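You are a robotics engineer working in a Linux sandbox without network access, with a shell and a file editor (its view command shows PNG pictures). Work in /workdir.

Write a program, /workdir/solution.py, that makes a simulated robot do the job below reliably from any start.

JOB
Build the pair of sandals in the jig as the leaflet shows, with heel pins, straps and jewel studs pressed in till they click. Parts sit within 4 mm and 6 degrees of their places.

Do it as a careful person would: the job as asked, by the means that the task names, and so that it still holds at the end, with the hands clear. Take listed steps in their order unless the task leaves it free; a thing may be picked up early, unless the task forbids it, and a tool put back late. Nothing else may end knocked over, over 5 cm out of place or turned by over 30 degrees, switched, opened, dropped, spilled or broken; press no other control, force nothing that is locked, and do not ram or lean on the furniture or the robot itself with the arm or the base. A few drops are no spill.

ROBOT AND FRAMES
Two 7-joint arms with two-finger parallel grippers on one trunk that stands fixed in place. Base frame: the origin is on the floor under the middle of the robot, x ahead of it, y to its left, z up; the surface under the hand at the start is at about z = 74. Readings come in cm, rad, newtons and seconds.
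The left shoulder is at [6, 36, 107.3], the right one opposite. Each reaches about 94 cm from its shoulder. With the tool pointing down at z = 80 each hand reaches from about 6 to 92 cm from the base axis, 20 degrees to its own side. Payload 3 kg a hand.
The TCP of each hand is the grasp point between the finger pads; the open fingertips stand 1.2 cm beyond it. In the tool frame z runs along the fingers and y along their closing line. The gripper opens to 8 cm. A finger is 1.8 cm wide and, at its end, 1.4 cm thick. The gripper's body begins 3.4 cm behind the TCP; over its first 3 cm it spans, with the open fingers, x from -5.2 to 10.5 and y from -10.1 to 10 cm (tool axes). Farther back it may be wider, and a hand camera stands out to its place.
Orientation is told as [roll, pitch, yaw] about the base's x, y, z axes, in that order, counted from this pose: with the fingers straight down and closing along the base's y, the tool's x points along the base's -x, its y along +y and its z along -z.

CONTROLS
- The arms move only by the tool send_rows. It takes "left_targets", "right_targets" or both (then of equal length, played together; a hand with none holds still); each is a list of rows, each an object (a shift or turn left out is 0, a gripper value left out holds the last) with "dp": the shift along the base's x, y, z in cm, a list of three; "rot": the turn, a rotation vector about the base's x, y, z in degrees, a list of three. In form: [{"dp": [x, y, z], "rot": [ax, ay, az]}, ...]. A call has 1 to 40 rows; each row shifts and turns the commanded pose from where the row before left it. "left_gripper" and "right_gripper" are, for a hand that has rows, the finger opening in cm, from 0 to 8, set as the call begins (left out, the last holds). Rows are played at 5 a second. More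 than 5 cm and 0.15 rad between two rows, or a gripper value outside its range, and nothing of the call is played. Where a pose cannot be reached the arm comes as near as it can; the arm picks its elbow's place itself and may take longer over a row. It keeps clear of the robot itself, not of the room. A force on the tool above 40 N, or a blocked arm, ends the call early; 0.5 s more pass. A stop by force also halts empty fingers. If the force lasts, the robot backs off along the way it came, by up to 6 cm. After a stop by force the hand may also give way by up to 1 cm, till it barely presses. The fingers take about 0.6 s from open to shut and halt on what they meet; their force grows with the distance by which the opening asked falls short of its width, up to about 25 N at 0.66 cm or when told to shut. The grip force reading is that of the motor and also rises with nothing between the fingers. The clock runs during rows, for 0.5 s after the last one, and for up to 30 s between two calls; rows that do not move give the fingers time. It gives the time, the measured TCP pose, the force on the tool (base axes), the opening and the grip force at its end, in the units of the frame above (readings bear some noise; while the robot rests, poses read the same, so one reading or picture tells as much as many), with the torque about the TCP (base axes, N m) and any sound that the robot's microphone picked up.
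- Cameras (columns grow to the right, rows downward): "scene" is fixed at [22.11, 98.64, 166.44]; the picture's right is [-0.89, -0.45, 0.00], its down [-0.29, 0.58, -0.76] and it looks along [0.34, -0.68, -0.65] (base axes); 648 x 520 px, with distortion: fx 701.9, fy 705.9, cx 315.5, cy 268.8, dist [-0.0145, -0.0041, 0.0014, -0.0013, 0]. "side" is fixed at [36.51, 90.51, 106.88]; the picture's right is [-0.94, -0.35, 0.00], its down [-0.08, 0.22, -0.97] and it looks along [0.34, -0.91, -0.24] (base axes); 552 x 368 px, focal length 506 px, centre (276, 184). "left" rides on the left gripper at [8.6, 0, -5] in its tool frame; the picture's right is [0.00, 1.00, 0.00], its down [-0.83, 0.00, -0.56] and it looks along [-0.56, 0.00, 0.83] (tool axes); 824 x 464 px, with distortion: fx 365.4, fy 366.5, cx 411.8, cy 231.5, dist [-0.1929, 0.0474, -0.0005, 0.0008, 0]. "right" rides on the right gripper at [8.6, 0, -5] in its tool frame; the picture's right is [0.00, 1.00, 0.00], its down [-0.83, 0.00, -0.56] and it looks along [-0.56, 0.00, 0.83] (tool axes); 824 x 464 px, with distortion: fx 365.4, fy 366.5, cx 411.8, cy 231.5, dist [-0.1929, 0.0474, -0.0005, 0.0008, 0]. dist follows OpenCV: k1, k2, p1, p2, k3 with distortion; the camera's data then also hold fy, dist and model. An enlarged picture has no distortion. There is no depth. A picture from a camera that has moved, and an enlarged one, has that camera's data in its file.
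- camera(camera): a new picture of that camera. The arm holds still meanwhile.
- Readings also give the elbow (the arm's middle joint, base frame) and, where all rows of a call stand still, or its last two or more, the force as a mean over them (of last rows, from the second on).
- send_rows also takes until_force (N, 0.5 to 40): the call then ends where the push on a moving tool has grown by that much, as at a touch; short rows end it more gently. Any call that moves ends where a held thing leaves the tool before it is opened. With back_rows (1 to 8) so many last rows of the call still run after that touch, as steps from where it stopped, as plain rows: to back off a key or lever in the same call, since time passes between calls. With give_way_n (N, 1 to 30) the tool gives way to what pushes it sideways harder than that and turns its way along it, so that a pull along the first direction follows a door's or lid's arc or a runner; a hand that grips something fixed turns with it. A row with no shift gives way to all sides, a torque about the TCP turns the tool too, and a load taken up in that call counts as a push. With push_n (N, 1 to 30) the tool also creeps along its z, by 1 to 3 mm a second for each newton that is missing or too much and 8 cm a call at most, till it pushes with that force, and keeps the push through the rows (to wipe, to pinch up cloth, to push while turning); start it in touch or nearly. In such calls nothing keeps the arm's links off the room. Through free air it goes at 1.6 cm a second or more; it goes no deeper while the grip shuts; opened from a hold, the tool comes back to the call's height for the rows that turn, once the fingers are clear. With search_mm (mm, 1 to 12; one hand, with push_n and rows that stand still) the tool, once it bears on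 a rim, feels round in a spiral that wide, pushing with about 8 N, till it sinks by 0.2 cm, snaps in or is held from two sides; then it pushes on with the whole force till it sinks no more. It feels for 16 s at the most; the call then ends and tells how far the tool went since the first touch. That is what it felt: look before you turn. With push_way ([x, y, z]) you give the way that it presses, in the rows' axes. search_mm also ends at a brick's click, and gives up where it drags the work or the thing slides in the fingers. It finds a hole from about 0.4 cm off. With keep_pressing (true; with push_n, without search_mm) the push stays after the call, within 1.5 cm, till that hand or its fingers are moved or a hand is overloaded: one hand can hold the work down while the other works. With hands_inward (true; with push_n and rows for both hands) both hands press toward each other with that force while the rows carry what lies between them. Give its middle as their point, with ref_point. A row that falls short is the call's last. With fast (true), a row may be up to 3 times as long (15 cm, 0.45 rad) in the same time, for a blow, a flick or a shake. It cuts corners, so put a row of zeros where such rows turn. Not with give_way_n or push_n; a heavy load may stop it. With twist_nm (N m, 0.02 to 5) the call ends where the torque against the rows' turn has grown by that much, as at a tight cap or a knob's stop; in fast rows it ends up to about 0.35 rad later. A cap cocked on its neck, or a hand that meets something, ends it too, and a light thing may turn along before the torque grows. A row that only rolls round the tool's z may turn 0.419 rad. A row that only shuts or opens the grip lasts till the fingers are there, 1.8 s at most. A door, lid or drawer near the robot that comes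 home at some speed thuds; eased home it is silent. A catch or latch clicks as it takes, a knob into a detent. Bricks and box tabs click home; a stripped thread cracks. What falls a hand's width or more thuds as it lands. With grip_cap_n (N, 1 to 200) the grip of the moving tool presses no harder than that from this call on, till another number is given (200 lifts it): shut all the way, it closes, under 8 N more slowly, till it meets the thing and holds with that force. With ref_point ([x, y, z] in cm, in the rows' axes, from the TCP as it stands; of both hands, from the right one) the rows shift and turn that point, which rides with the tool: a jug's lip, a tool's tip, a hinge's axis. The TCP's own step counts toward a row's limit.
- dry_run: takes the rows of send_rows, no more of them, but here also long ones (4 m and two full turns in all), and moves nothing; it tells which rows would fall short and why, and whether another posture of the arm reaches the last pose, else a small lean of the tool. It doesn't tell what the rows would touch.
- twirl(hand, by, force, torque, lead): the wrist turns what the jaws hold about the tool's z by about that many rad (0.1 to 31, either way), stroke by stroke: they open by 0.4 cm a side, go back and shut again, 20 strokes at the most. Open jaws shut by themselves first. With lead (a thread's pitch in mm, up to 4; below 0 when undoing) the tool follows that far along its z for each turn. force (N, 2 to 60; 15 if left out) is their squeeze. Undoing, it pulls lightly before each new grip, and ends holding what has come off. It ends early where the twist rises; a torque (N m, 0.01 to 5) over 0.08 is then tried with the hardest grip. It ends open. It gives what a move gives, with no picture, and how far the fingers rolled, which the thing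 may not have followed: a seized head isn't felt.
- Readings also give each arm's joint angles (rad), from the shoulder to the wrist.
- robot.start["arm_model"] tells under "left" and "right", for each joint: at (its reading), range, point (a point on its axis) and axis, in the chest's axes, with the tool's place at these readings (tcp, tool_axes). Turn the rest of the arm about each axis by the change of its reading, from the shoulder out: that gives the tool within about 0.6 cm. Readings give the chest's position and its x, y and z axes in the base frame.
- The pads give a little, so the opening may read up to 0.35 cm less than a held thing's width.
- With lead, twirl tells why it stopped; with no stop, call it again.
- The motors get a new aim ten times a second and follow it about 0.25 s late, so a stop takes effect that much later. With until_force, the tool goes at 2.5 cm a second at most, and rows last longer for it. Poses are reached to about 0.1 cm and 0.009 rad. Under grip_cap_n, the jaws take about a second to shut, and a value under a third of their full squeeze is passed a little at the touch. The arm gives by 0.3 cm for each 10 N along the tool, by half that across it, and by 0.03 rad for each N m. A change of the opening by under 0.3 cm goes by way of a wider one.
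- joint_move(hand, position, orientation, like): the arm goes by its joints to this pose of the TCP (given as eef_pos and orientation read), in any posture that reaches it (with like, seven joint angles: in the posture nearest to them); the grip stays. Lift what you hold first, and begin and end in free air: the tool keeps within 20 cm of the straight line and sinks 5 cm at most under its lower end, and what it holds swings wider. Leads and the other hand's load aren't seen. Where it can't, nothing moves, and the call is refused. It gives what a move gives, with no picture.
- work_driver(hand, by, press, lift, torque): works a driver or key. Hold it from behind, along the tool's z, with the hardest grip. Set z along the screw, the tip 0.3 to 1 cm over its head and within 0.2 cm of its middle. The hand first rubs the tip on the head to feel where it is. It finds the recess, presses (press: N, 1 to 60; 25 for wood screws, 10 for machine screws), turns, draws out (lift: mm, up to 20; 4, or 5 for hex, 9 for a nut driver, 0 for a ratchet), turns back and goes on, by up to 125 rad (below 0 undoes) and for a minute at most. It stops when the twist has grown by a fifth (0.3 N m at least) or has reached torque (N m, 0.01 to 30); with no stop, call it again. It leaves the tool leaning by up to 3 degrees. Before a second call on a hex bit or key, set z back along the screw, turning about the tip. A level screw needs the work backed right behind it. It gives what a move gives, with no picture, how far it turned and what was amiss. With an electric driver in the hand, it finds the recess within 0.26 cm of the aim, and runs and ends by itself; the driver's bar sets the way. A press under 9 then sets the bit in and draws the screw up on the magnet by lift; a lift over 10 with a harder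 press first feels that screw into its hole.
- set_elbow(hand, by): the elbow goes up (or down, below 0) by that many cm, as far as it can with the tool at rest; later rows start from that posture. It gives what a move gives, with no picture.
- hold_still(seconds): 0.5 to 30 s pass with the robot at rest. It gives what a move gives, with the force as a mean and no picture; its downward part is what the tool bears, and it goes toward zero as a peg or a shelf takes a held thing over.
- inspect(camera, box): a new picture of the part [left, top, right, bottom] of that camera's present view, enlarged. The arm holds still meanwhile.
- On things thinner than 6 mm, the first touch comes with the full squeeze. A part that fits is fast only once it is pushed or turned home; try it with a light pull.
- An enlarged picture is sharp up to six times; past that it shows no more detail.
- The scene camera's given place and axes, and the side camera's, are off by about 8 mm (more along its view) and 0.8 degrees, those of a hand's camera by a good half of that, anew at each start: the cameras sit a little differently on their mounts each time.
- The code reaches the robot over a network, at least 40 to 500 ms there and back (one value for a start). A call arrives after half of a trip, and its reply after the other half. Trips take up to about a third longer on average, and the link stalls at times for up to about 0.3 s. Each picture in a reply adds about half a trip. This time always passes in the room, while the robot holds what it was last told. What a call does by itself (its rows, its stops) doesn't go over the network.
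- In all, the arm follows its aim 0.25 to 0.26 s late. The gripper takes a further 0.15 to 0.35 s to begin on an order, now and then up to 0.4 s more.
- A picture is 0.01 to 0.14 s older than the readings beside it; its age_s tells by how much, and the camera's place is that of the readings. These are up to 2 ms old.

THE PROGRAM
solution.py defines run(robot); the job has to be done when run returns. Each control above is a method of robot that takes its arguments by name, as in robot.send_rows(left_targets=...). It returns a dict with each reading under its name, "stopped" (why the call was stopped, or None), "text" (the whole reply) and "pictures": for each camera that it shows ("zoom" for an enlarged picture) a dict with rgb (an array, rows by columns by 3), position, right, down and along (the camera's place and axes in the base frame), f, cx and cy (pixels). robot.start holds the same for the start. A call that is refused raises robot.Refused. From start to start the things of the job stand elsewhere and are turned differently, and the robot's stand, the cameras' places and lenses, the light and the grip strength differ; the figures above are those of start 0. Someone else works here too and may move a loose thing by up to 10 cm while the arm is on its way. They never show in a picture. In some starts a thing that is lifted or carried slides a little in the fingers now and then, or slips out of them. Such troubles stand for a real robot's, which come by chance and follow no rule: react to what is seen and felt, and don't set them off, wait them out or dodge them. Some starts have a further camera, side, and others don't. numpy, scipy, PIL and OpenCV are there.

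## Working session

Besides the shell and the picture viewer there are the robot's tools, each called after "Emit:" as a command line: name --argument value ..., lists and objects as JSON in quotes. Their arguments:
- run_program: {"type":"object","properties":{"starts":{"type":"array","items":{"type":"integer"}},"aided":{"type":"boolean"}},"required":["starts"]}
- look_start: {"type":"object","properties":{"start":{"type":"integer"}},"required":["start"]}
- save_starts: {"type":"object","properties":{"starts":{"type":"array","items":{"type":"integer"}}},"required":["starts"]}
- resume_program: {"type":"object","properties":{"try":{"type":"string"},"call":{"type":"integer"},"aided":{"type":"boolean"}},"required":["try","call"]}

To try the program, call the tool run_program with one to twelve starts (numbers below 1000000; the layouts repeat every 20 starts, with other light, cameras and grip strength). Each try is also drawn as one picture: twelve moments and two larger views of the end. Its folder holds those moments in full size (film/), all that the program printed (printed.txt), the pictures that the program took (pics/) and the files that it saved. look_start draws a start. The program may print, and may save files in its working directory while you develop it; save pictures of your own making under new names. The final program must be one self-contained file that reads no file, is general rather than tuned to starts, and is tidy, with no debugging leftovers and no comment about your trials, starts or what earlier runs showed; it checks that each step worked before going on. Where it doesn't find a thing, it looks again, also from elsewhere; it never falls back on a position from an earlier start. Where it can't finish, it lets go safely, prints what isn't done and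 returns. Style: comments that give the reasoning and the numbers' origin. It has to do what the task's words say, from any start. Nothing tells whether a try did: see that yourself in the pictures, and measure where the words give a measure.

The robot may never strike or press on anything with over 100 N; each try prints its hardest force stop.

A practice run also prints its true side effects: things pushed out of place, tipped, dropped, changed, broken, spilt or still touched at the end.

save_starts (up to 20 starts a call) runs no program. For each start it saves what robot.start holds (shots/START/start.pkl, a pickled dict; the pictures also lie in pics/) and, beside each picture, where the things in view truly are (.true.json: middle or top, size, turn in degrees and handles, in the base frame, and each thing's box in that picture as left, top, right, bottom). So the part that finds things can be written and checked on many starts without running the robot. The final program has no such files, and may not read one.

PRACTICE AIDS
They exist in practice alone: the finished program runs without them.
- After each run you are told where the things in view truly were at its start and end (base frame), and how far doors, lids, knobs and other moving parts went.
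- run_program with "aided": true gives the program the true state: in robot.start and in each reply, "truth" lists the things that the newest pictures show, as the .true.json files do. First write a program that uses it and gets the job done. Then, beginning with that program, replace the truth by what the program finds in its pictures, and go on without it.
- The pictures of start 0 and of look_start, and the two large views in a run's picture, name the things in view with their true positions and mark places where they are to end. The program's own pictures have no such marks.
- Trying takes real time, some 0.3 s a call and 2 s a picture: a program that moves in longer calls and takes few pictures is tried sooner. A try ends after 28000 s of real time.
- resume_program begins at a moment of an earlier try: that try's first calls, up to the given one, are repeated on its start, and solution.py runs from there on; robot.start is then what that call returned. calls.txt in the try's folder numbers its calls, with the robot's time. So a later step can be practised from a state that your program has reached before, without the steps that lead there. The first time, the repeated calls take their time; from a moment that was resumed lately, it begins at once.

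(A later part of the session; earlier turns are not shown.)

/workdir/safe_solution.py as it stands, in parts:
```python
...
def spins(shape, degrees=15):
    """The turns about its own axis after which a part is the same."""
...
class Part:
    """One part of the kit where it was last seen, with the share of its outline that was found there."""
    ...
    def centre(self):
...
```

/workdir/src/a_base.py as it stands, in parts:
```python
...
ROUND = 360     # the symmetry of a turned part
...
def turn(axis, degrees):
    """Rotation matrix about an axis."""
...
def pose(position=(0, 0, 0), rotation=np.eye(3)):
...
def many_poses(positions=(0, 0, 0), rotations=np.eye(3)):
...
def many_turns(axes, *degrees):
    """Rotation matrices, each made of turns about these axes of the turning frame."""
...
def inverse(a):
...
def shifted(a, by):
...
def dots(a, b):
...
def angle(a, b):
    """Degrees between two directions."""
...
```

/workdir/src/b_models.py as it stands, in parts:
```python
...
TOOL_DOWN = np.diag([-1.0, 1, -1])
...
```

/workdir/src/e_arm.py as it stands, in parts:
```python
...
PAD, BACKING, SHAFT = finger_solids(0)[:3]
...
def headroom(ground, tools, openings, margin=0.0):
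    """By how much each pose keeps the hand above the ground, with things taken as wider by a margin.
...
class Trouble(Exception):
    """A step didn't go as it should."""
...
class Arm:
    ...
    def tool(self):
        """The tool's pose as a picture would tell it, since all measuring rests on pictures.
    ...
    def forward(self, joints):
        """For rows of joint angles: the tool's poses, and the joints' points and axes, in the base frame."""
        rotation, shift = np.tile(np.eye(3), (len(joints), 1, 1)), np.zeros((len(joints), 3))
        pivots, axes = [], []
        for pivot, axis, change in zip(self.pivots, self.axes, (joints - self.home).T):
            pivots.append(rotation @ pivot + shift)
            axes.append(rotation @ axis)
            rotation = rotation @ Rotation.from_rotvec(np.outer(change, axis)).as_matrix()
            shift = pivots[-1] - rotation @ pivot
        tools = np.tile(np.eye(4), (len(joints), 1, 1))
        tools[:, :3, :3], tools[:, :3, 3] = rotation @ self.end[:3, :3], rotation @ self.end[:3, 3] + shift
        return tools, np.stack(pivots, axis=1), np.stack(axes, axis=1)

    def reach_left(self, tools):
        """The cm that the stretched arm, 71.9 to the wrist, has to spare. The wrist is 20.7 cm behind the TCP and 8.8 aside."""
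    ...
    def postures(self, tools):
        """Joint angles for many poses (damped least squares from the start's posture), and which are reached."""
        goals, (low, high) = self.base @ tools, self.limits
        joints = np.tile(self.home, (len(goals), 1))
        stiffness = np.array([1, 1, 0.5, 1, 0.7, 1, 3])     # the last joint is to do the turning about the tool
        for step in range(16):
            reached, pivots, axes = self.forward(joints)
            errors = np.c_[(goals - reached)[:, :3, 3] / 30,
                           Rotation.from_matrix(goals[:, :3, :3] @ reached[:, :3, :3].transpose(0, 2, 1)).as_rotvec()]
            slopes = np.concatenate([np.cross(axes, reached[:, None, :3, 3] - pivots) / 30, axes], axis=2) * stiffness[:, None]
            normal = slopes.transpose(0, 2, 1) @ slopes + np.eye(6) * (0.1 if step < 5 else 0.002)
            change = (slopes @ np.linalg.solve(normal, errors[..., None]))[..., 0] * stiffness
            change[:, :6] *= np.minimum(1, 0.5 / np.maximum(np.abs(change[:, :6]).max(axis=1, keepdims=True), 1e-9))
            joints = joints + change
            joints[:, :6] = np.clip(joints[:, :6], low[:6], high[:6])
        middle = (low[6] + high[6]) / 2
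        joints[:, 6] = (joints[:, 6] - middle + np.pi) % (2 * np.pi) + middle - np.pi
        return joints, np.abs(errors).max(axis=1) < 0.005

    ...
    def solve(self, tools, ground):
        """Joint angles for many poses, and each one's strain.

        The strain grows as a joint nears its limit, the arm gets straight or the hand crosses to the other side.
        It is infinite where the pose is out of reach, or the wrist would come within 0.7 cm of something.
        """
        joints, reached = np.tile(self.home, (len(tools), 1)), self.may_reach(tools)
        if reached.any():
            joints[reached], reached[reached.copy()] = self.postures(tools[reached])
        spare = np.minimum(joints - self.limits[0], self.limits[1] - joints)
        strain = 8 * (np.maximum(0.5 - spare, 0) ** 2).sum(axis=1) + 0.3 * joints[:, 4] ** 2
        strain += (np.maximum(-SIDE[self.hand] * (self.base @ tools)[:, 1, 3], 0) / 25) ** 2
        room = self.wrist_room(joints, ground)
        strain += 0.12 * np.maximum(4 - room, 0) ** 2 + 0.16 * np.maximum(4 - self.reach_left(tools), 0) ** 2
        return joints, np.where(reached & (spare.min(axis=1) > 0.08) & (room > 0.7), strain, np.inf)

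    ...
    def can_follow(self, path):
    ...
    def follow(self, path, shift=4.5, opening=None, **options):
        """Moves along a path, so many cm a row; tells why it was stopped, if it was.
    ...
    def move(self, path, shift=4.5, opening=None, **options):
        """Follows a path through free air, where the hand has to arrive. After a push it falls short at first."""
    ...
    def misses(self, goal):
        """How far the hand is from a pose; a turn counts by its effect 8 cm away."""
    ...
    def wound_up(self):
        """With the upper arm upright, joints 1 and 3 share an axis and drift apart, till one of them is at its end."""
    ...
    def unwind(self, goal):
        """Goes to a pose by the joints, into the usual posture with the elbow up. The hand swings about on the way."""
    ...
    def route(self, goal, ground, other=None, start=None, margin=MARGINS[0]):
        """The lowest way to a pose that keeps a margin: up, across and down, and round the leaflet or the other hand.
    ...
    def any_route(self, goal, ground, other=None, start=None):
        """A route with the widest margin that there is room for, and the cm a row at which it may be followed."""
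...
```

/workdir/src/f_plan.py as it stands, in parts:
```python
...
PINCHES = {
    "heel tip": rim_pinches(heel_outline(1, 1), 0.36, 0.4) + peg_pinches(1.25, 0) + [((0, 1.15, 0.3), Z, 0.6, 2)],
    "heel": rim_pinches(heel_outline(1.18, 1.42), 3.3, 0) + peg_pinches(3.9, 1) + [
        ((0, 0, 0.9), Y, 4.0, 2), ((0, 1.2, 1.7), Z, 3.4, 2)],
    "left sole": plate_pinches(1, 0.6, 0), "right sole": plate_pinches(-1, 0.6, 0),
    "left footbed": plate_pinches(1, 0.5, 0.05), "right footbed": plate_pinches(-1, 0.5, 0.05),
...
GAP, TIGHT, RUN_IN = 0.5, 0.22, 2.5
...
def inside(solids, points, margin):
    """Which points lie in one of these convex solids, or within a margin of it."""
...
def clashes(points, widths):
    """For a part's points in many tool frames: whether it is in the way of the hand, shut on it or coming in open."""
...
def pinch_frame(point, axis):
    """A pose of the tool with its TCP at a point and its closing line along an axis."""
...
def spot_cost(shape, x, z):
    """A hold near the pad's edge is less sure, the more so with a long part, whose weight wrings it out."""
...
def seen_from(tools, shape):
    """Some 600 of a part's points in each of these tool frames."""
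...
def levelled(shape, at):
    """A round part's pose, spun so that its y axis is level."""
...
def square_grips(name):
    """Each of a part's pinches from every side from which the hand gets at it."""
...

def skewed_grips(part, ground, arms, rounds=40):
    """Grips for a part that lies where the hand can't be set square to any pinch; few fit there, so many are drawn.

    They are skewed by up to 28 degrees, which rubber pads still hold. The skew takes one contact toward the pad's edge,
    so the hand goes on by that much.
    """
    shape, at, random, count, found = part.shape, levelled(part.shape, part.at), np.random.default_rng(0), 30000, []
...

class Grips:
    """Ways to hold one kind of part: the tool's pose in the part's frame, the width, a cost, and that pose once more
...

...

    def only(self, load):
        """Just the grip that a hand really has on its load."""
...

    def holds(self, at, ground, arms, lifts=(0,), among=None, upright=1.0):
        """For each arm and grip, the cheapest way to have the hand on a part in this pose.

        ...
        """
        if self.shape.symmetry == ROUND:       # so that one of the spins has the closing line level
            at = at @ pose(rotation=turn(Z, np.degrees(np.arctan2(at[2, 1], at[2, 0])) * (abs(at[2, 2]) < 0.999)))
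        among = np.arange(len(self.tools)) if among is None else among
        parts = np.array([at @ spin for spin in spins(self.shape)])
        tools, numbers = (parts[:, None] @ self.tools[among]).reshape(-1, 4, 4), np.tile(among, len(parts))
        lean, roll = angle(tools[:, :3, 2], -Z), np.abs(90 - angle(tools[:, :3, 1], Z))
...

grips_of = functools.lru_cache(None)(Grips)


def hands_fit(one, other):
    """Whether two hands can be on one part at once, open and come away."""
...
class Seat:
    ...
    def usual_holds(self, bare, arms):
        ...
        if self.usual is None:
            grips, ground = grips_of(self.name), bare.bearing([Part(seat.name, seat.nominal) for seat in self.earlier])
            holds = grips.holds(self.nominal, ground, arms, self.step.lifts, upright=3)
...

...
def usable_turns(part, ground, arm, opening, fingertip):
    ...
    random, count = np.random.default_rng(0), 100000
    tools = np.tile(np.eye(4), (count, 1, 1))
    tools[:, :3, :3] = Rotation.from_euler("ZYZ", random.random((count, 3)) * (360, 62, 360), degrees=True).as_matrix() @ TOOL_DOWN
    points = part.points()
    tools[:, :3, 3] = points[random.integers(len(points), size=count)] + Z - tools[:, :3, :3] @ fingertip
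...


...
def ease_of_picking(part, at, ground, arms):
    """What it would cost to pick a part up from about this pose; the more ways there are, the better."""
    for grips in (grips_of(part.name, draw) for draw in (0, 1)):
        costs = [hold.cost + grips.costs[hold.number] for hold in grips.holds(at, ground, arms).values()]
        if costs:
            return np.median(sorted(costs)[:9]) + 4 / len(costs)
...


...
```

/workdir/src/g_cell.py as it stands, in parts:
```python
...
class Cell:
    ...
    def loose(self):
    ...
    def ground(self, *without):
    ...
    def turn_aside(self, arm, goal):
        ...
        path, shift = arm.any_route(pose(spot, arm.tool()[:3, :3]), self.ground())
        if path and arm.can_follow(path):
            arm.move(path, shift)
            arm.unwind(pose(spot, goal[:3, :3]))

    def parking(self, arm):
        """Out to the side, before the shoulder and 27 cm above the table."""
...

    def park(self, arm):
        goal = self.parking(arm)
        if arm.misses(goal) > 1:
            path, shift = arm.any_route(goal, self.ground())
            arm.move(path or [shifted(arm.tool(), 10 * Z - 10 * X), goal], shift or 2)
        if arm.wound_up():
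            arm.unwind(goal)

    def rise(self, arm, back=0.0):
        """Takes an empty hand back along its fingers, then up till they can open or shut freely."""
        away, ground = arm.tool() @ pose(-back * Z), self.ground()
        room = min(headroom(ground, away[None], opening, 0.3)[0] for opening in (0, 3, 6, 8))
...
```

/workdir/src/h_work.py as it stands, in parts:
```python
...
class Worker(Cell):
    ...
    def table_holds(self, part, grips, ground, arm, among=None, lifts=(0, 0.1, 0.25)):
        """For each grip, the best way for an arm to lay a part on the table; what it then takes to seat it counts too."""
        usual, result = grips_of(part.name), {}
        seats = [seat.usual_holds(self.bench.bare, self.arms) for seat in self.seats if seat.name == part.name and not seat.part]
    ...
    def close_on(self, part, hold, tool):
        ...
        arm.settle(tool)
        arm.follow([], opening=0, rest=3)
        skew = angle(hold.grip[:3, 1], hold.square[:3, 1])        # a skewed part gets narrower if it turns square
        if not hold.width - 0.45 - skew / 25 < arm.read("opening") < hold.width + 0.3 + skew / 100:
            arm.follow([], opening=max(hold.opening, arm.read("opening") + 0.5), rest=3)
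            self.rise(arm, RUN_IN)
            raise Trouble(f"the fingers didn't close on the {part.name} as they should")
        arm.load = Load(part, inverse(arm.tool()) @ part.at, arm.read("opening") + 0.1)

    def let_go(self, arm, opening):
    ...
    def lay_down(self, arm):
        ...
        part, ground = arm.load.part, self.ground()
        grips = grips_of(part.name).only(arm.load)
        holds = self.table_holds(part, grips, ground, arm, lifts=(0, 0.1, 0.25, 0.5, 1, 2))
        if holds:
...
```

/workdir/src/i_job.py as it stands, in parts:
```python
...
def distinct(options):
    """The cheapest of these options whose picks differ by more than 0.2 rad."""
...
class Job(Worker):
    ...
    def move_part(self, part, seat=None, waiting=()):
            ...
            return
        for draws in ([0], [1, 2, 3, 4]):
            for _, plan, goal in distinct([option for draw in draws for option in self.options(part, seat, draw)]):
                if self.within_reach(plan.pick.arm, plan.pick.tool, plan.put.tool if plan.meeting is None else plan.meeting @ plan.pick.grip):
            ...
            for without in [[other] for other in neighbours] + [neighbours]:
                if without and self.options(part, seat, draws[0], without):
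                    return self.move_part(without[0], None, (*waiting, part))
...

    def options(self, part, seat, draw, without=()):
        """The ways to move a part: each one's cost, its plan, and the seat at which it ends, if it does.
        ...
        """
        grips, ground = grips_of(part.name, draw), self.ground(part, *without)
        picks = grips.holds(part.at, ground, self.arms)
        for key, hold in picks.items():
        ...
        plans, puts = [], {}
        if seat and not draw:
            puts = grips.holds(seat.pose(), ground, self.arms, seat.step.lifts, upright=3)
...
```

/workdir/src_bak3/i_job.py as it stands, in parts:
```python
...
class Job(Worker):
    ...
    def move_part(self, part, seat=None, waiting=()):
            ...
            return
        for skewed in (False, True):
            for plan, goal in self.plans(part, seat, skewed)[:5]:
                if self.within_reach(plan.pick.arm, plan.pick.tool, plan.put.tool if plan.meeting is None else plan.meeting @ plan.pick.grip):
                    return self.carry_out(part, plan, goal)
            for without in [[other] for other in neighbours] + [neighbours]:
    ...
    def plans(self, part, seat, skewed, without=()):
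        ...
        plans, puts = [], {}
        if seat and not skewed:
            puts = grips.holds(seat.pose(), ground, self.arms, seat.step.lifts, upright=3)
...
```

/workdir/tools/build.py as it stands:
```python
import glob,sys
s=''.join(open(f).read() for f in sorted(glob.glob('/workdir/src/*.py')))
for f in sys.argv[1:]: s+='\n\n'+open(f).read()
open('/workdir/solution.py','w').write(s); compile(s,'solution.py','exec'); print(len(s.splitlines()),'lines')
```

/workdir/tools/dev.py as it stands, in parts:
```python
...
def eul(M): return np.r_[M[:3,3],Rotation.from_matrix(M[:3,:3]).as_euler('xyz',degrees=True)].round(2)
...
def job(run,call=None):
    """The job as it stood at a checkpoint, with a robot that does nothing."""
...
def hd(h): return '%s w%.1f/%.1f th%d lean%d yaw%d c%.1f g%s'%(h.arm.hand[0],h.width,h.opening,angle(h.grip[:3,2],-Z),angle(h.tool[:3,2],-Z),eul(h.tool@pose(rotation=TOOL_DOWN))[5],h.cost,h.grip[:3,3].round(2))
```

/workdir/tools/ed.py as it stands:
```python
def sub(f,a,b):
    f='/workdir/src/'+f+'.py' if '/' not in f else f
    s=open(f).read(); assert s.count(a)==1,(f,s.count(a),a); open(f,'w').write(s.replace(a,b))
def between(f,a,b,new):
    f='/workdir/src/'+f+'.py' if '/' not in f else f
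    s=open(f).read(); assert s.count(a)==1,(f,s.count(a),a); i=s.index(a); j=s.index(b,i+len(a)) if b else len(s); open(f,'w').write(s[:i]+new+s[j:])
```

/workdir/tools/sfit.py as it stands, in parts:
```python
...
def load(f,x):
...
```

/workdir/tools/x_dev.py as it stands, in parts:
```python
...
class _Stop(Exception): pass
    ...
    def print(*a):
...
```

```bash
cd /workdir/tools; export OMP_NUM_THREADS=1 PYTHONPATH=$PYTHONPATH:/workdir/tools; python - <<'E'
from ed import *
between('f_plan','    def only(self, load):','    def holds(self','')
sub('f_plan','''        if self.shape.symmetry == ROUND:       # so that one of the spins has the closing line level
            at = at @ pose(rotation=turn(Z, np.degrees(np.arctan2(at[2, 1], at[2, 0])) * (abs(at[2, 2]) < 0.999)))
        among = np.arange(len(self.tools)) if among is None else among
        parts = np.array([at @ spin for spin in spins(self.shape)])
''','''        among = np.arange(len(self.tools)) if among is None else among
        parts = levelled(self.shape, at) @ np.array(spins(self.shape))
''')
sub('f_plan','''grips_of = functools.lru_cache(None)(Grips)


''','')
sub('f_plan','grips, ground = grips_of(self.name), bare','grips, ground = square_grips(self.name), bare')
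between('f_plan','    for grips in (grips_of(part.name, draw)','        if costs:','''    for skewed in (False, True):
        grips = skewed_grips(Part(part.name, at), ground, arms, 1) if skewed else square_grips(part.name)
        costs = [hold.cost + grips.costs[hold.number] for hold in grips.holds(at, ground, arms).values()]
''')
sub('f_plan','''    tools = np.tile(np.eye(4), (count, 1, 1))
    tools[:, :3, :3] = Rotation.from_euler("ZYZ", random.random((count, 3)) * (360, 62, 360), degrees=True).as_matrix() @ TOOL_DOWN
''','''    tools = many_poses(rotations=many_turns("ZYZ", random.random((count, 3)) * (360, 62, 360)) @ TOOL_DOWN)
''')
sub('f_plan','''    tools = np.tile(np.eye(4), (count, 1, 1))
    tools[:, :3, :3] = turns[random.integers(len(turns), size=count)]
''','''    tools = many_poses(rotations=turns[random.integers(len(turns), size=count)])
''')
sub('e_arm','''        tools = np.tile(np.eye(4), (len(joints), 1, 1))
        tools[:, :3, :3], tools[:, :3, 3] = rotation @ self.end[:3, :3], rotation @ self.end[:3, 3] + shift
        return tools, np.stack''','''        return many_poses(shift, rotation) @ self.end, np.stack''')
sub('h_work','usual, result = grips_of(part.name), {}','usual, result = square_grips(part.name), {}')
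sub('h_work','''        grips = grips_of(part.name).only(arm.load)
''','''        grips = Grips(part.shape, [(inverse(arm.load.at), arm.load.width, 0, inverse(arm.load.at))])
''')
sub('h_work','''        arm.follow([], opening=0, rest=3)
        skew = angle(hold.grip[:3, 1], hold.square[:3, 1])        # a skewed part gets narrower if it turns square
''','''        skew = angle(hold.grip[:3, 1], hold.square[:3, 1])        # a skewed part gets narrower if it turns square
        if skew > 0.1:      # and it springs away from a sudden squeeze
            arm.follow([], opening=0, rest=8, grip_cap_n=5)
            arm.follow([], rest=3, grip_cap_n=200)
        else:
            arm.follow([], opening=0, rest=3)
''')
sub('i_job','''        for draws in ([0], [1, 2, 3, 4]):
            for _, plan, goal in distinct([option for draw in draws for option in self.options(part, seat, draw)]):''','''        for skewed in (False, True):
            for _, plan, goal in distinct(self.options(part, seat, skewed)):''')
sub('i_job','self.options(part, seat, draws[0], without)','self.options(part, seat, skewed, without)')
sub('i_job','def options(self, part, seat, draw, without=()):','def options(self, part, seat, skewed, without=()):')
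sub('i_job','''        grips, ground = grips_of(part.name, draw), self.ground(part, *without)
''','''        ground = self.ground(part, *without)
        grips = skewed_grips(part, ground, self.arms) if skewed else square_grips(part.name)
''')
sub('i_job','if seat and not draw:','if seat and not skewed:')
E
grep -n "grips_of" ../src/*.py
cat > t3.py <<'E'
from dev import *
def show(run,call,name,near):
    j=job(run,call)
    p=min([q for q in j.loose() if q.name==name],key=lambda q:np.linalg.norm(q.centre()[:2]-near)); print(run,name,eul(p.at))
    g=j.ground(p); t=time.time(); G=skewed_grips(p,g,j.arms); t1=time.time()
    O=sorted([(h.cost+G.costs[h.number],h) for h in G.holds(p.at,g,j.arms).values()],key=lambda o:o[0]); print(len(G.tools),len(O),'%.1fs %.1fs'%(t1-t,time.time()-t1))
    for c,h in O[:5]:
        print('  %.1f'%c,hd(h),'skew%d'%(angle(h.grip[:3,1],h.square[:3,1])),'reach %.1f'%h.arm.reach_left(h.tool[None])[0])
    t=time.time(); o=distinct(j.options(p,None,True)); print('  options %.1fs'%(time.time()-t),[('%.1f'%c,hd(pl.pick)) for c,pl,_ in o[:2]])
if __name__=='__main__':
    show('027_start137',156,'heel tip',(39,-25))
    show('023_start65',100,'heel tip',(42,30))
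    show('027_start138',146,'heel tip',(42,30))
    show('024_start67',494,'tall strap',(42,-30))
    show('027_start151',730,'stud',(10,48))
    import resource; print(resource.getrusage(0).ru_maxrss//1000)
E
python t3.py
```

```text
027_start137 heel tip [ 38.88 -25.4   -0.     0.04  -0.12 159.92]
5 2 14.2s 0.1s
  8.5 r w4.0/5.0 th49 lean49 yaw-139 c6.3 g[-0.14  0.63  1.65] skew24 reach 0.6
  8.8 r w4.1/5.1 th49 lean49 yaw-131 c6.9 g[-0.14  0.6   1.75] skew19 reach 0.4
  options 17.2s [('15.2', 'r w4.0/5.0 th49 lean49 yaw-139 c6.3 g[-0.14  0.63  1.65]')]
023_start65 heel tip [41.8  29.7  -0.04  0.09  0.06 51.75]
23 13 10.6s 0.1s
  7.6 l w4.0/5.0 th49 lean49 yaw139 c7.0 g[-0.42  0.62  1.74] skew5 reach 0.7
  7.7 l w4.0/5.0 th47 lean47 yaw139 c6.6 g[-0.36  0.94  1.66] skew4 reach 0.7
  7.7 l w3.9/4.9 th47 lean47 yaw147 c6.5 g[-0.24  0.97  1.68] skew4 reach 0.5
  7.8 l w3.5/4.5 th47 lean47 yaw132 c6.4 g[-0.51  0.52  2.01] skew8 reach 0.7
  8.0 l w4.0/5.0 th49 lean49 yaw141 c7.2 g[-0.32  0.87  1.58] skew3 reach 0.6
  options 13.0s [('16.3', 'l w4.0/5.0 th47 lean47 yaw139 c6.6 g[-0.36  0.94  1.66]')]
027_start138 heel tip [41.21 28.09  0.03  0.05  0.09 34.34]
5 2 10.1s 0.1s
  8.1 l w0.6/1.6 th53 lean53 yaw139 c4.4 g[-1.57  0.49  2.27] skew18 reach 2.5
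  8.5 l w0.6/1.6 th50 lean50 yaw138 c5.0 g[-1.53  0.36  2.23] skew19 reach 2.3
  options 17.6s [('13.8', 'l w0.6/1.6 th50 lean50 yaw138 c5.0 g[-1.53  0.36  2.23]')]
024_start67 tall strap [ 41.31 -30.54   1.     0.12   0.09 154.51]
618 561 1.1s 0.7s
  5.1 r w2.4/3.4 th39 lean39 yaw-125 c2.1 g[0.21 2.96 3.77] skew19 reach 1.8
  5.1 r w2.4/3.4 th35 lean35 yaw57 c2.0 g[0.22 2.99 3.7 ] skew20 reach 1.8
  5.2 r w3.1/4.1 th38 lean38 yaw43 c1.7 g[0.32 1.73 4.75] skew26 reach 1.8
  5.2 r w2.5/3.5 th42 lean42 yaw-125 c2.4 g[0.2  2.92 3.88] skew18 reach 1.7
  5.2 r w2.7/3.7 th46 lean45 yaw-133 c2.2 g[0.24 2.84 3.74] skew23 reach 2.2
  options 8.4s [('8.8', 'r w3.1/4.1 th38 lean38 yaw43 c1.7 g[0.32 1.73 4.75]'), ('8.9', 'r w2.4/3.4 th39 lean39 yaw-125 c2.1 g[0.21 2.96 3.77]')]
027_start151 stud [ 9.91 47.78  0.57  0.05 34.75 21.59]
0 0 26.4s 0.0s
  options 22.7s []
526
```

```bash
cd /workdir/tools; export OMP_NUM_THREADS=1 PYTHONPATH=$PYTHONPATH:/workdir/tools; python - <<'E'
from ed import *
between('f_plan','def skewed_grips(','class Grips:','''def skewed_poses(shape, frames, widths, draws):
    """Tools, their square counterparts and costs, from rows of six numbers between 0 and 1.

    They are skewed by up to 28 degrees, which rubber pads still hold. The skew takes one contact toward the pad's edge,
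    so the hand goes on by that much.
    """
    spin, before, after, skew, aside, inward = (draws * (shape.symmetry, 360, 360, 28, 2, 1)).T
    frames = many_poses(rotations=many_turns("Z", np.floor(spin) * 360 / shape.symmetry)) @ frames
    tilts = many_turns("YZY", before - after, skew, after)
    lead = np.minimum(widths[:, None] / 2 * np.abs(tilts[:, 1]), (0.5, 0, 0.7))
    x, z = (aside - 1) * (0.5 - lead[:, 0]), 1.1 - 0.72 * inward ** 2
    spots = many_poses(np.c_[-x, 0 * x, lead[:, 2] - z])
    tools, squares = (frames @ many_poses(rotations=turns) @ spots for turns in (tilts, many_turns("Y", before)))
    return tools, squares, spot_cost(shape, x, z) + skew / 15


def centred(tools, widths, shape):
    """Skewed pads meet whatever of a part stands out farthest between them: the tools and widths for that, and the clashes."""
    points = seen_from(tools, shape)
    between = (np.abs(points[..., 1]) < widths[:, None] / 2 + 0.9) & inside([PAD], points * (1, 0, 1) + 0.5 * Y, 0)
    low, high = (way * np.where(between, way * points[..., 1], 0).max(axis=1) for way in (-1, 1))
    middles, widths = np.outer(low + high, Y) / 2, np.maximum(high - low, widths)
    return tools @ many_poses(middles), widths, clashes(points - np.float32(middles[:, None]), widths) | (widths > 7.5)


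def best_of_each(kinds, lacks, count):
    """The indices of the least lacks, about so many in all, shared evenly among the kinds."""
    order = np.argsort(lacks, kind="stable")
    return np.concatenate([order[kinds[order] == kind][:count // (kinds.max() + 1)] for kind in np.unique(kinds)])


def skewed_grips(part, ground, arms, rounds=14):
    """Grips for a part that lies where the hand can't be set square to any pinch.

    Few fit there, so they are drawn at random, and each round draws anew near those that lacked least room and reach.
    """
    shape, at, random, found = part.shape, levelled(part.shape, part.at), np.random.default_rng(0), []
    pinches = [(pinch_frame(point, flip * axis), *rest) for point, axis, *rest in PINCHES[part.name] for flip in (1, -1)]
    frames, widths, costs = (np.array(column) for column in zip(*pinches))
    kinds, draws = random.integers(len(pinches), size=40000), random.random((40000, 6))
    for _ in range(rounds):
        tools, squares, extras = skewed_poses(shape, frames[kinds], widths[kinds], draws)
        reach = np.max([arm.reach_left(at @ tools) for arm in arms], axis=0)
        lacks = np.maximum(0.4 - reach, 0) / 3 + np.maximum(angle((at @ tools)[:, :3, 2], -Z) - 65, 0) / 20
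        kept = best_of_each(kinds, lacks, 3000)
        tools, sizes, clashing = centred(tools[kept], widths[kinds[kept]], shape)
        lacks = lacks[kept] + np.clip(-headroom(ground, at @ tools, sizes + 2 * TIGHT), 0, 1.5) + 0.5 * clashing
        found += itertools.compress(zip(tools, sizes, (costs[kinds] + extras)[kept], squares[kept]), lacks == 0)
        if len(found) > 1000:
            break
        parents = np.repeat(kept[best_of_each(kinds[kept], lacks, 400)], 8)
        spreads = np.outer(random.choice((0.1, 0.3, 1), len(parents)), (0.05, 0.04, 0.15, 0.3, 0.5, 0.3))
        kinds, draws = kinds[parents], draws[parents] + spreads * random.normal(size=spreads.shape)
        draws[:, 3:] = draws[:, 3:].clip(0, 1)
    return Grips(shape, found)


''')
E
python t3.py
```

```text
027_start137 heel tip [ 38.88 -25.4   -0.     0.04  -0.12 159.92]
297 236 12.6s 0.6s
  7.1 r w4.5/5.5 th49 lean49 yaw-136 c5.0 g[0.08 0.35 1.49] skew27 reach 1.2
  7.3 r w4.3/5.3 th50 lean50 yaw-134 c5.2 g[0.02 0.46 1.54] skew24 reach 1.1
  7.3 r w4.5/5.5 th49 lean49 yaw-138 c5.2 g[0.05 0.3  1.45] skew27 reach 1.1
  7.3 r w4.3/5.3 th50 lean49 yaw-137 c5.2 g[0.01 0.43 1.53] skew26 reach 1.1
  7.3 r w4.3/5.3 th50 lean50 yaw-130 c5.3 g[0.04 0.54 1.55] skew22 reach 1.0
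  options 16.3s [('14.9', 'r w4.1/5.1 th50 lean49 yaw-133 c6.1 g[-0.08  0.65  1.58]')]
023_start65 heel tip [41.8  29.7  -0.04  0.09  0.06 51.75]
368 257 11.2s 0.5s
  7.1 l w3.9/4.9 th46 lean46 yaw144 c6.0 g[-0.3   0.83  1.77] skew4 reach 0.6
  7.1 l w3.9/4.9 th48 lean48 yaw144 c6.0 g[-0.3   0.86  1.72] skew4 reach 0.7
  7.1 l w3.9/4.9 th47 lean47 yaw144 c6.1 g[-0.29  0.84  1.77] skew4 reach 0.6
  7.2 l w3.9/4.9 th46 lean46 yaw144 c6.1 g[-0.3   0.89  1.72] skew4 reach 0.6
  7.2 l w3.8/4.8 th47 lean47 yaw145 c6.2 g[-0.24  0.78  1.83] skew5 reach 0.6
  options 14.0s [('15.3', 'l w3.8/4.8 th47 lean47 yaw145 c6.2 g[-0.24  0.78  1.83]')]
027_start138 heel tip [41.21 28.09  0.03  0.05  0.09 34.34]
346 104 14.0s 0.6s
  7.5 l w0.6/1.6 th51 lean51 yaw150 c4.3 g[-1.57  0.58  2.17] skew13 reach 2.5
  7.5 l w0.6/1.6 th52 lean52 yaw151 c4.3 g[-1.56  0.58  2.18] skew13 reach 2.5
  7.6 l w0.6/1.6 th51 lean51 yaw147 c4.3 g[-1.57  0.56  2.2 ] skew14 reach 2.5
  7.6 l w0.6/1.6 th51 lean51 yaw142 c4.3 g[-1.62  0.62  2.1 ] skew16 reach 2.5
  7.6 l w0.6/1.6 th53 lean53 yaw157 c4.4 g[-1.51  0.56  2.23] skew11 reach 2.4
  options 15.5s [('13.1', 'l w0.6/1.6 th51 lean51 yaw150 c4.3 g[-1.57  0.58  2.17]')]
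024_start67 tall strap [ 41.31 -30.54   1.     0.12   0.09 154.51]
1939 1786 2.4s 1.9s
  5.0 r w2.4/3.4 th37 lean37 yaw60 c2.2 g[0.17 2.73 3.84] skew20 reach 1.8
  5.0 r w2.6/3.6 th37 lean37 yaw-114 c2.2 g[0.2  2.79 3.87] skew19 reach 1.8
  5.1 r w2.5/3.5 th34 lean34 yaw46 c1.5 g[0.31 2.78 3.87] skew27 reach 2.1
  5.1 r w3.1/4.1 th40 lean40 yaw47 c2.5 g[0.24 0.28 4.8 ] skew26 reach 1.4
  5.1 r w2.4/3.4 th34 lean34 yaw50 c1.6 g[0.26 2.82 3.88] skew25 reach 2.0
  options 9.7s [('8.7', 'r w2.6/3.6 th34 lean34 yaw44 c1.8 g[0.31 2.85 4.  ]'), ('8.9', 'r w1.3/2.3 th32 lean32 yaw171 c1.5 g[1.23 3.2  2.38]')]
027_start151 stud [ 9.91 47.78  0.57  0.05 34.75 21.59]
0 0 9.6s 0.0s
  options 9.5s []
808
```

```bash
cd /workdir/tools; export OMP_NUM_THREADS=1 PYTHONPATH=$PYTHONPATH:/workdir/tools; python - <<'E'
from ed import *
sub('f_plan','''        found += itertools.compress(zip(tools, sizes, (costs[kinds] + extras)[kept], squares[kept]), lacks == 0)
''','''        extras = (extras + costs[kinds] - widths[kinds])[kept] + sizes      # it is less sure if the pads meet something else first
        found += itertools.compress(zip(tools, sizes, extras, squares[kept]), lacks == 0)
''')
E
awk '$1>=672 && $1<=700' ../runs/027_start154/log.txt | grep -v "^left_\|^right_\|^$" | cut -c1-330 | head -60
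```

```text
 672 1395 1932       rows right 2 {} stop: None F [0.1, -0.2, 0.1] op 7.35 {} 
 672 1395 1932          arrival [-0.02 -0.   -0.03 -0.   -0.08 -0.07]
 673 1397 1933       rows right 3 {'right_gripper': 0.0} stop: None F [-0.2, -0.5, -0.2] op 6.34 {} 
 673 1397 1933    closed 6.34 of 6.38 grip 23.7 off [-0.02 -0.   -0.02 -0.    0.03 -0.07]
 674 1399 1935       rows right 6 {'until_force': 15} stop: None F [-0.9, -0.2, 0.0] op 6.34 {} 
 674 1399 1935          arrival [ 0.02 -0.07 -0.03 -0.   -0.11  0.  ]
 675 1399 1937          fit measure_load 0.58 0.91 
 675 1399 1937          fit measure_load 0.69 0.94 
 675 1399 1937          fit measure_load 0.52 0.91 
 675 1399 1937    load 0.69 [-0.16 -0.04 -0.08] [-2.03  5.72 -5.37] ['v161']
 676 1401 1938       rows right 2 {} stop: None F [-0.4, 0.2, -0.8] op 6.34 {} 
 677 1401 1943       dry right hand would fall short: row 5, 6, 7 (row 5: joint 7 at its end (1 is at the shoulder); short by 5.3 cm and 0.628 rad; another posture of the arm reaches the last pose)
 677 1401 1943 TURN ASIDE right [  36.04  -32.31    4.9  -177.7    16.39 -155.9 ] [  -9.94  -16.62    4.37 -177.57   22.36  163.21]
 679 1408 1947       rows right 13 {} stop: None F [0.1, 0.4, -0.6] op 6.34 {} 
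 679 1408 1947          arrival [-0.2   0.26 -0.09  0.    0.    0.  ]
 679 1408 1947 UNWIND right [ 0.47 -0.45 -0.31  2.87 -0.25  0.42 -0.04] True
 680 1410 1949    unwound [-0.01 -0.45  0.26  2.89 -0.32  0.39  0.82] [-0.   -0.03  0.02 -0.12  0.05 -0.25] None
 681 1420 1955       rows right 40 {} stop: None F [0.5, 0.2, 0.3] op 6.34 {} 
 682 1424 1958       rows right 7 {} stop: None F [0.0, -0.1, 1.0] op 6.34 {} 
 682 1424 1958          arrival [ 0.05  0.12  0.22  0.3  -0.04  0.5 ]
 683 1426 1960       rows right 9 {'until_force': 3} stop: stopped in row 9 (right hand): TOUCH F [0.9, 0.2, -0.1] op 6.34 {} 
 683 1426 1960          arrival [-0.15 -0.01 -0.23 -0.09 -0.05  0.12]
 683 1426 1960    let go at [ -8.95 -17.01   1.19   0.14  -0.03 -30.08]
 684 1429 1961       rows right 3 {'right_gripper': 7.4399999999999995} stop: None F [-0.2, 1.2, -0.3] op 7.4 {} 
 685 1431 1962       rows right 6 {} stop: None F [-0.5, -0.4, 0.4] op 7.4 {} 
 685 1431 1963          arrival [ 0.15 -0.03  0.    0.    0.    0.  ]
 686 1434 1964       rows right 13 {} stop: None F [-0.3, 0.1, 0.9] op 7.4 {} 
 686 1434 1964          arrival [ 0.02 18.72 10.45 21.25 -9.23 13.39]
 686 1434 1964 ## Setback: the right hand didn't arrive (out of reach)
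 687 1435 1965       rows right 6 {} stop: None F [-0.5, 1.0, 1.0] op 7.4 {} 
 687 1435 1965          arrival [ 0.21 15.1   8.47 16.06 -8.88 10.64]
 687 1435 1965 ## Setback: the right hand didn't arrive (out of reach)
 688 1436 1966       rows right 5 {} stop: None F [0.5, 0.7, 0.0] op 7.4 {} 
 688 1436 1966          arrival [ 0.31 14.15  7.94 14.98 -8.62 10.17]
 688 1436 1966 ## Setback: the right hand didn't arrive (out of reach)
 689 1438 1967       rows right 5 {} stop: None F [-0.1, -0.5, 0.4] op 7.4 {} 
 689 1438 1967          arrival [ 0.38 13.26  7.52 13.96 -9.03  9.32]
 689 1438 1967 ## Setback: the right hand didn't arrive (out of reach)
 690 1439 1968       rows right 5 {} stop: None F [1.0, -0.2, -0.1] op 7.4 {} 
 690 1439 1968          arrival [ 0.42 12.46  7.14 12.96 -9.2   8.85]
 690 1439 1968 ## Setback: the right hand didn't arrive (out of reach)
 691 1440 1970       rows right 5 {} stop: None F [-0.2, -0.5, -0.1] op 7.4 {} 
 691 1440 1970          arrival [  0.58  11.46   6.54  11.49 -10.09   7.82]
 691 1440 1970 ## Setback: the right hand didn't arrive (out of reach)
 692 1442 1971       rows right 4 {} stop: None F [1.0, 0.0, -0.7] op 7.4 {} 
 692 1442 1971          arrival [  0.69  10.63   6.11  10.17 -10.43   7.44]
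 692 1442 1971 ## Setback: the right hand didn't arrive (out of reach)
 693 1443 1972       rows right 4 {} stop: None F [-0.3, -0.6, -0.4] op 7.4 {} 
 693 1443 1972          arrival [  0.86   9.94   5.62   8.81 -11.33   7.13]
 693 1443 1972 ## Setback: the right hand didn't arrive (out of reach)
 694 1444 1974       rows right 4 {} stop: None F [0.2, 0.6, -0.1] op 7.4 {} 
 694 1444 1974          arrival [  0.83   9.74   5.62   8.76 -11.37   6.62]
 694 1444 1974 ## Setback: the right hand didn't arrive (out of reach)
 695 1446 1975       rows right 4 {} stop: None F [0.1, 0.9, 0.5] op 7.4 {} 
 695 1446 1975          arrival [  0.88   9.55   5.64   8.76 -11.37   6.62]
 695 1446 1975 ## Setback: the right hand didn't arrive (out of reach)
 696 1447 1977       rows right 4 {} stop: None F [-0.5, 0.6, 0.2] op 7.4 {} 
 696 1447 1977          arrival [  0.84   9.26   5.62   8.55 -11.41   6.21]
 696 1447 1977 ## Setback: the right hand didn't arrive (out of reach)
 697 1448 1978       rows right 4 {} stop: None F [-0.5, -0.6, 0.3] op 7.4 {} 
```

```bash
cd /workdir/tools; export OMP_NUM_THREADS=1 PYTHONPATH=$PYTHONPATH:/workdir/tools; python - <<'E'
from ed import *
sub('e_arm','''        middle = (low[6] + high[6]) / 2
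        joints[:, 6] = (joints[:, 6] - middle + np.pi) % (2 * np.pi) + middle - np.pi
''','''        # As far as the wrist is straight, joints 5 and 7 turn the hand alike; their sum tells which way round it has gone.
        total = joints[:, 6] + joints[:, 4] * dots(axes[:, 4], axes[:, 6])
        joints[:, 6] -= 2 * np.pi * np.round((total - (low[6] + high[6]) / 2) / (2 * np.pi))
''')
sub('e_arm','''        The strain grows as a joint nears its limit, the arm gets straight or the hand crosses to the other side.
''','''        The strain grows as a joint nears its limit, arm or wrist get straight or the hand crosses to the other side.
''')
sub('e_arm','''.sum(axis=1) + 0.3 * joints[:, 4] ** 2
''','''.sum(axis=1) + 0.3 * joints[:, 4] ** 2
        strain += 4 * np.maximum(0.4 - joints[:, 5], 0) ** 2
''')
sub('g_cell','''        if path and arm.can_follow(path):
            arm.move(path, shift)
            arm.unwind(''','''        if path and not arm.follow(path, shift):
            arm.unwind(''')
between('g_cell','    def park(self, arm):','    def rise(','''    def park(self, arm):
        """Where rows fall short, with a joint at its end, the hand goes the rest of the way by its joints."""
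        goal = self.parking(arm)
        if arm.misses(goal) > 1:
            path, shift = arm.any_route(goal, self.ground())
            if arm.follow(path or [shifted(arm.tool(), 10 * Z - 10 * X), goal], shift or 2):
                raise Trouble(f"the {arm.hand} hand met something")
        if arm.wound_up() or arm.misses(goal) > 1:
            arm.unwind(goal)

''')
E
cat > t2.py <<'E'
from dev import *
j=job('027_start154',676); a=j.arms[1]
def T(e): return pose(e[:3],Rotation.from_euler('xyz',e[3:],degrees=True).as_matrix())
for z in (2.3,4.4,6,10,24):
    t=T([-9.94,-16.62,z,-177.57,22.36,163.21]); print(z,a.postures(t[None])[0],a.solve(t[None],j.ground())[1])
here=T([36.04,-32.31,4.9,-177.7,16.39,-155.9]); print(a.postures(here[None])[0])
for p in a.route(T([-9.94,-16.62,4.37,-177.57,22.36,163.21]),j.ground(),start=here): print(eul(p))
E
python t2.py
```

```text
2.3 [[ 1.43  0.67 -0.95  2.71 -0.75 -0.28  1.7 ]] [2.73]
4.4 [[ 0.54  0.31 -0.19  2.58 -1.72  0.21  2.35]] [inf]
6 [[ 0.28  0.24  0.06  2.62 -1.64  0.27  2.24]] [inf]
10 [[-0.    0.1   0.34  2.7  -1.41  0.3   2.  ]] [inf]
24 [[ 0.16 -0.41  0.33  2.83 -0.38  0.48  1.1 ]] [0.71]
[[-0.06  1.19  0.1   1.   -0.    0.68 -0.45]]
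[  36.04  -32.31   11.   -177.7    16.39 -155.9 ]
[  36.04  -32.31   11.   -177.7    16.39 -155.9 ]
[  20.71  -27.08   11.   -163.76   14.95 -170.54]
[   5.39  -21.85   11.   -163.99   24.64  178.47]
[  -9.94  -16.62   11.   -177.57   22.36  163.21]
[  -9.94  -16.62   11.   -177.57   22.36  163.21]
[  -9.94  -16.62    4.37 -177.57   22.36  163.21]
```

```bash
cd /workdir; rm -rf runs/023_* runs/024_start69 runs/024_start74; python tools/build.py tools/x_dev.py; python -m pyflakes solution.py 2>/dev/null | head; df -h /workdir | tail -1
```

```text
2887 lines
/dev/vda        252G  5.3G   76G   7% /
```

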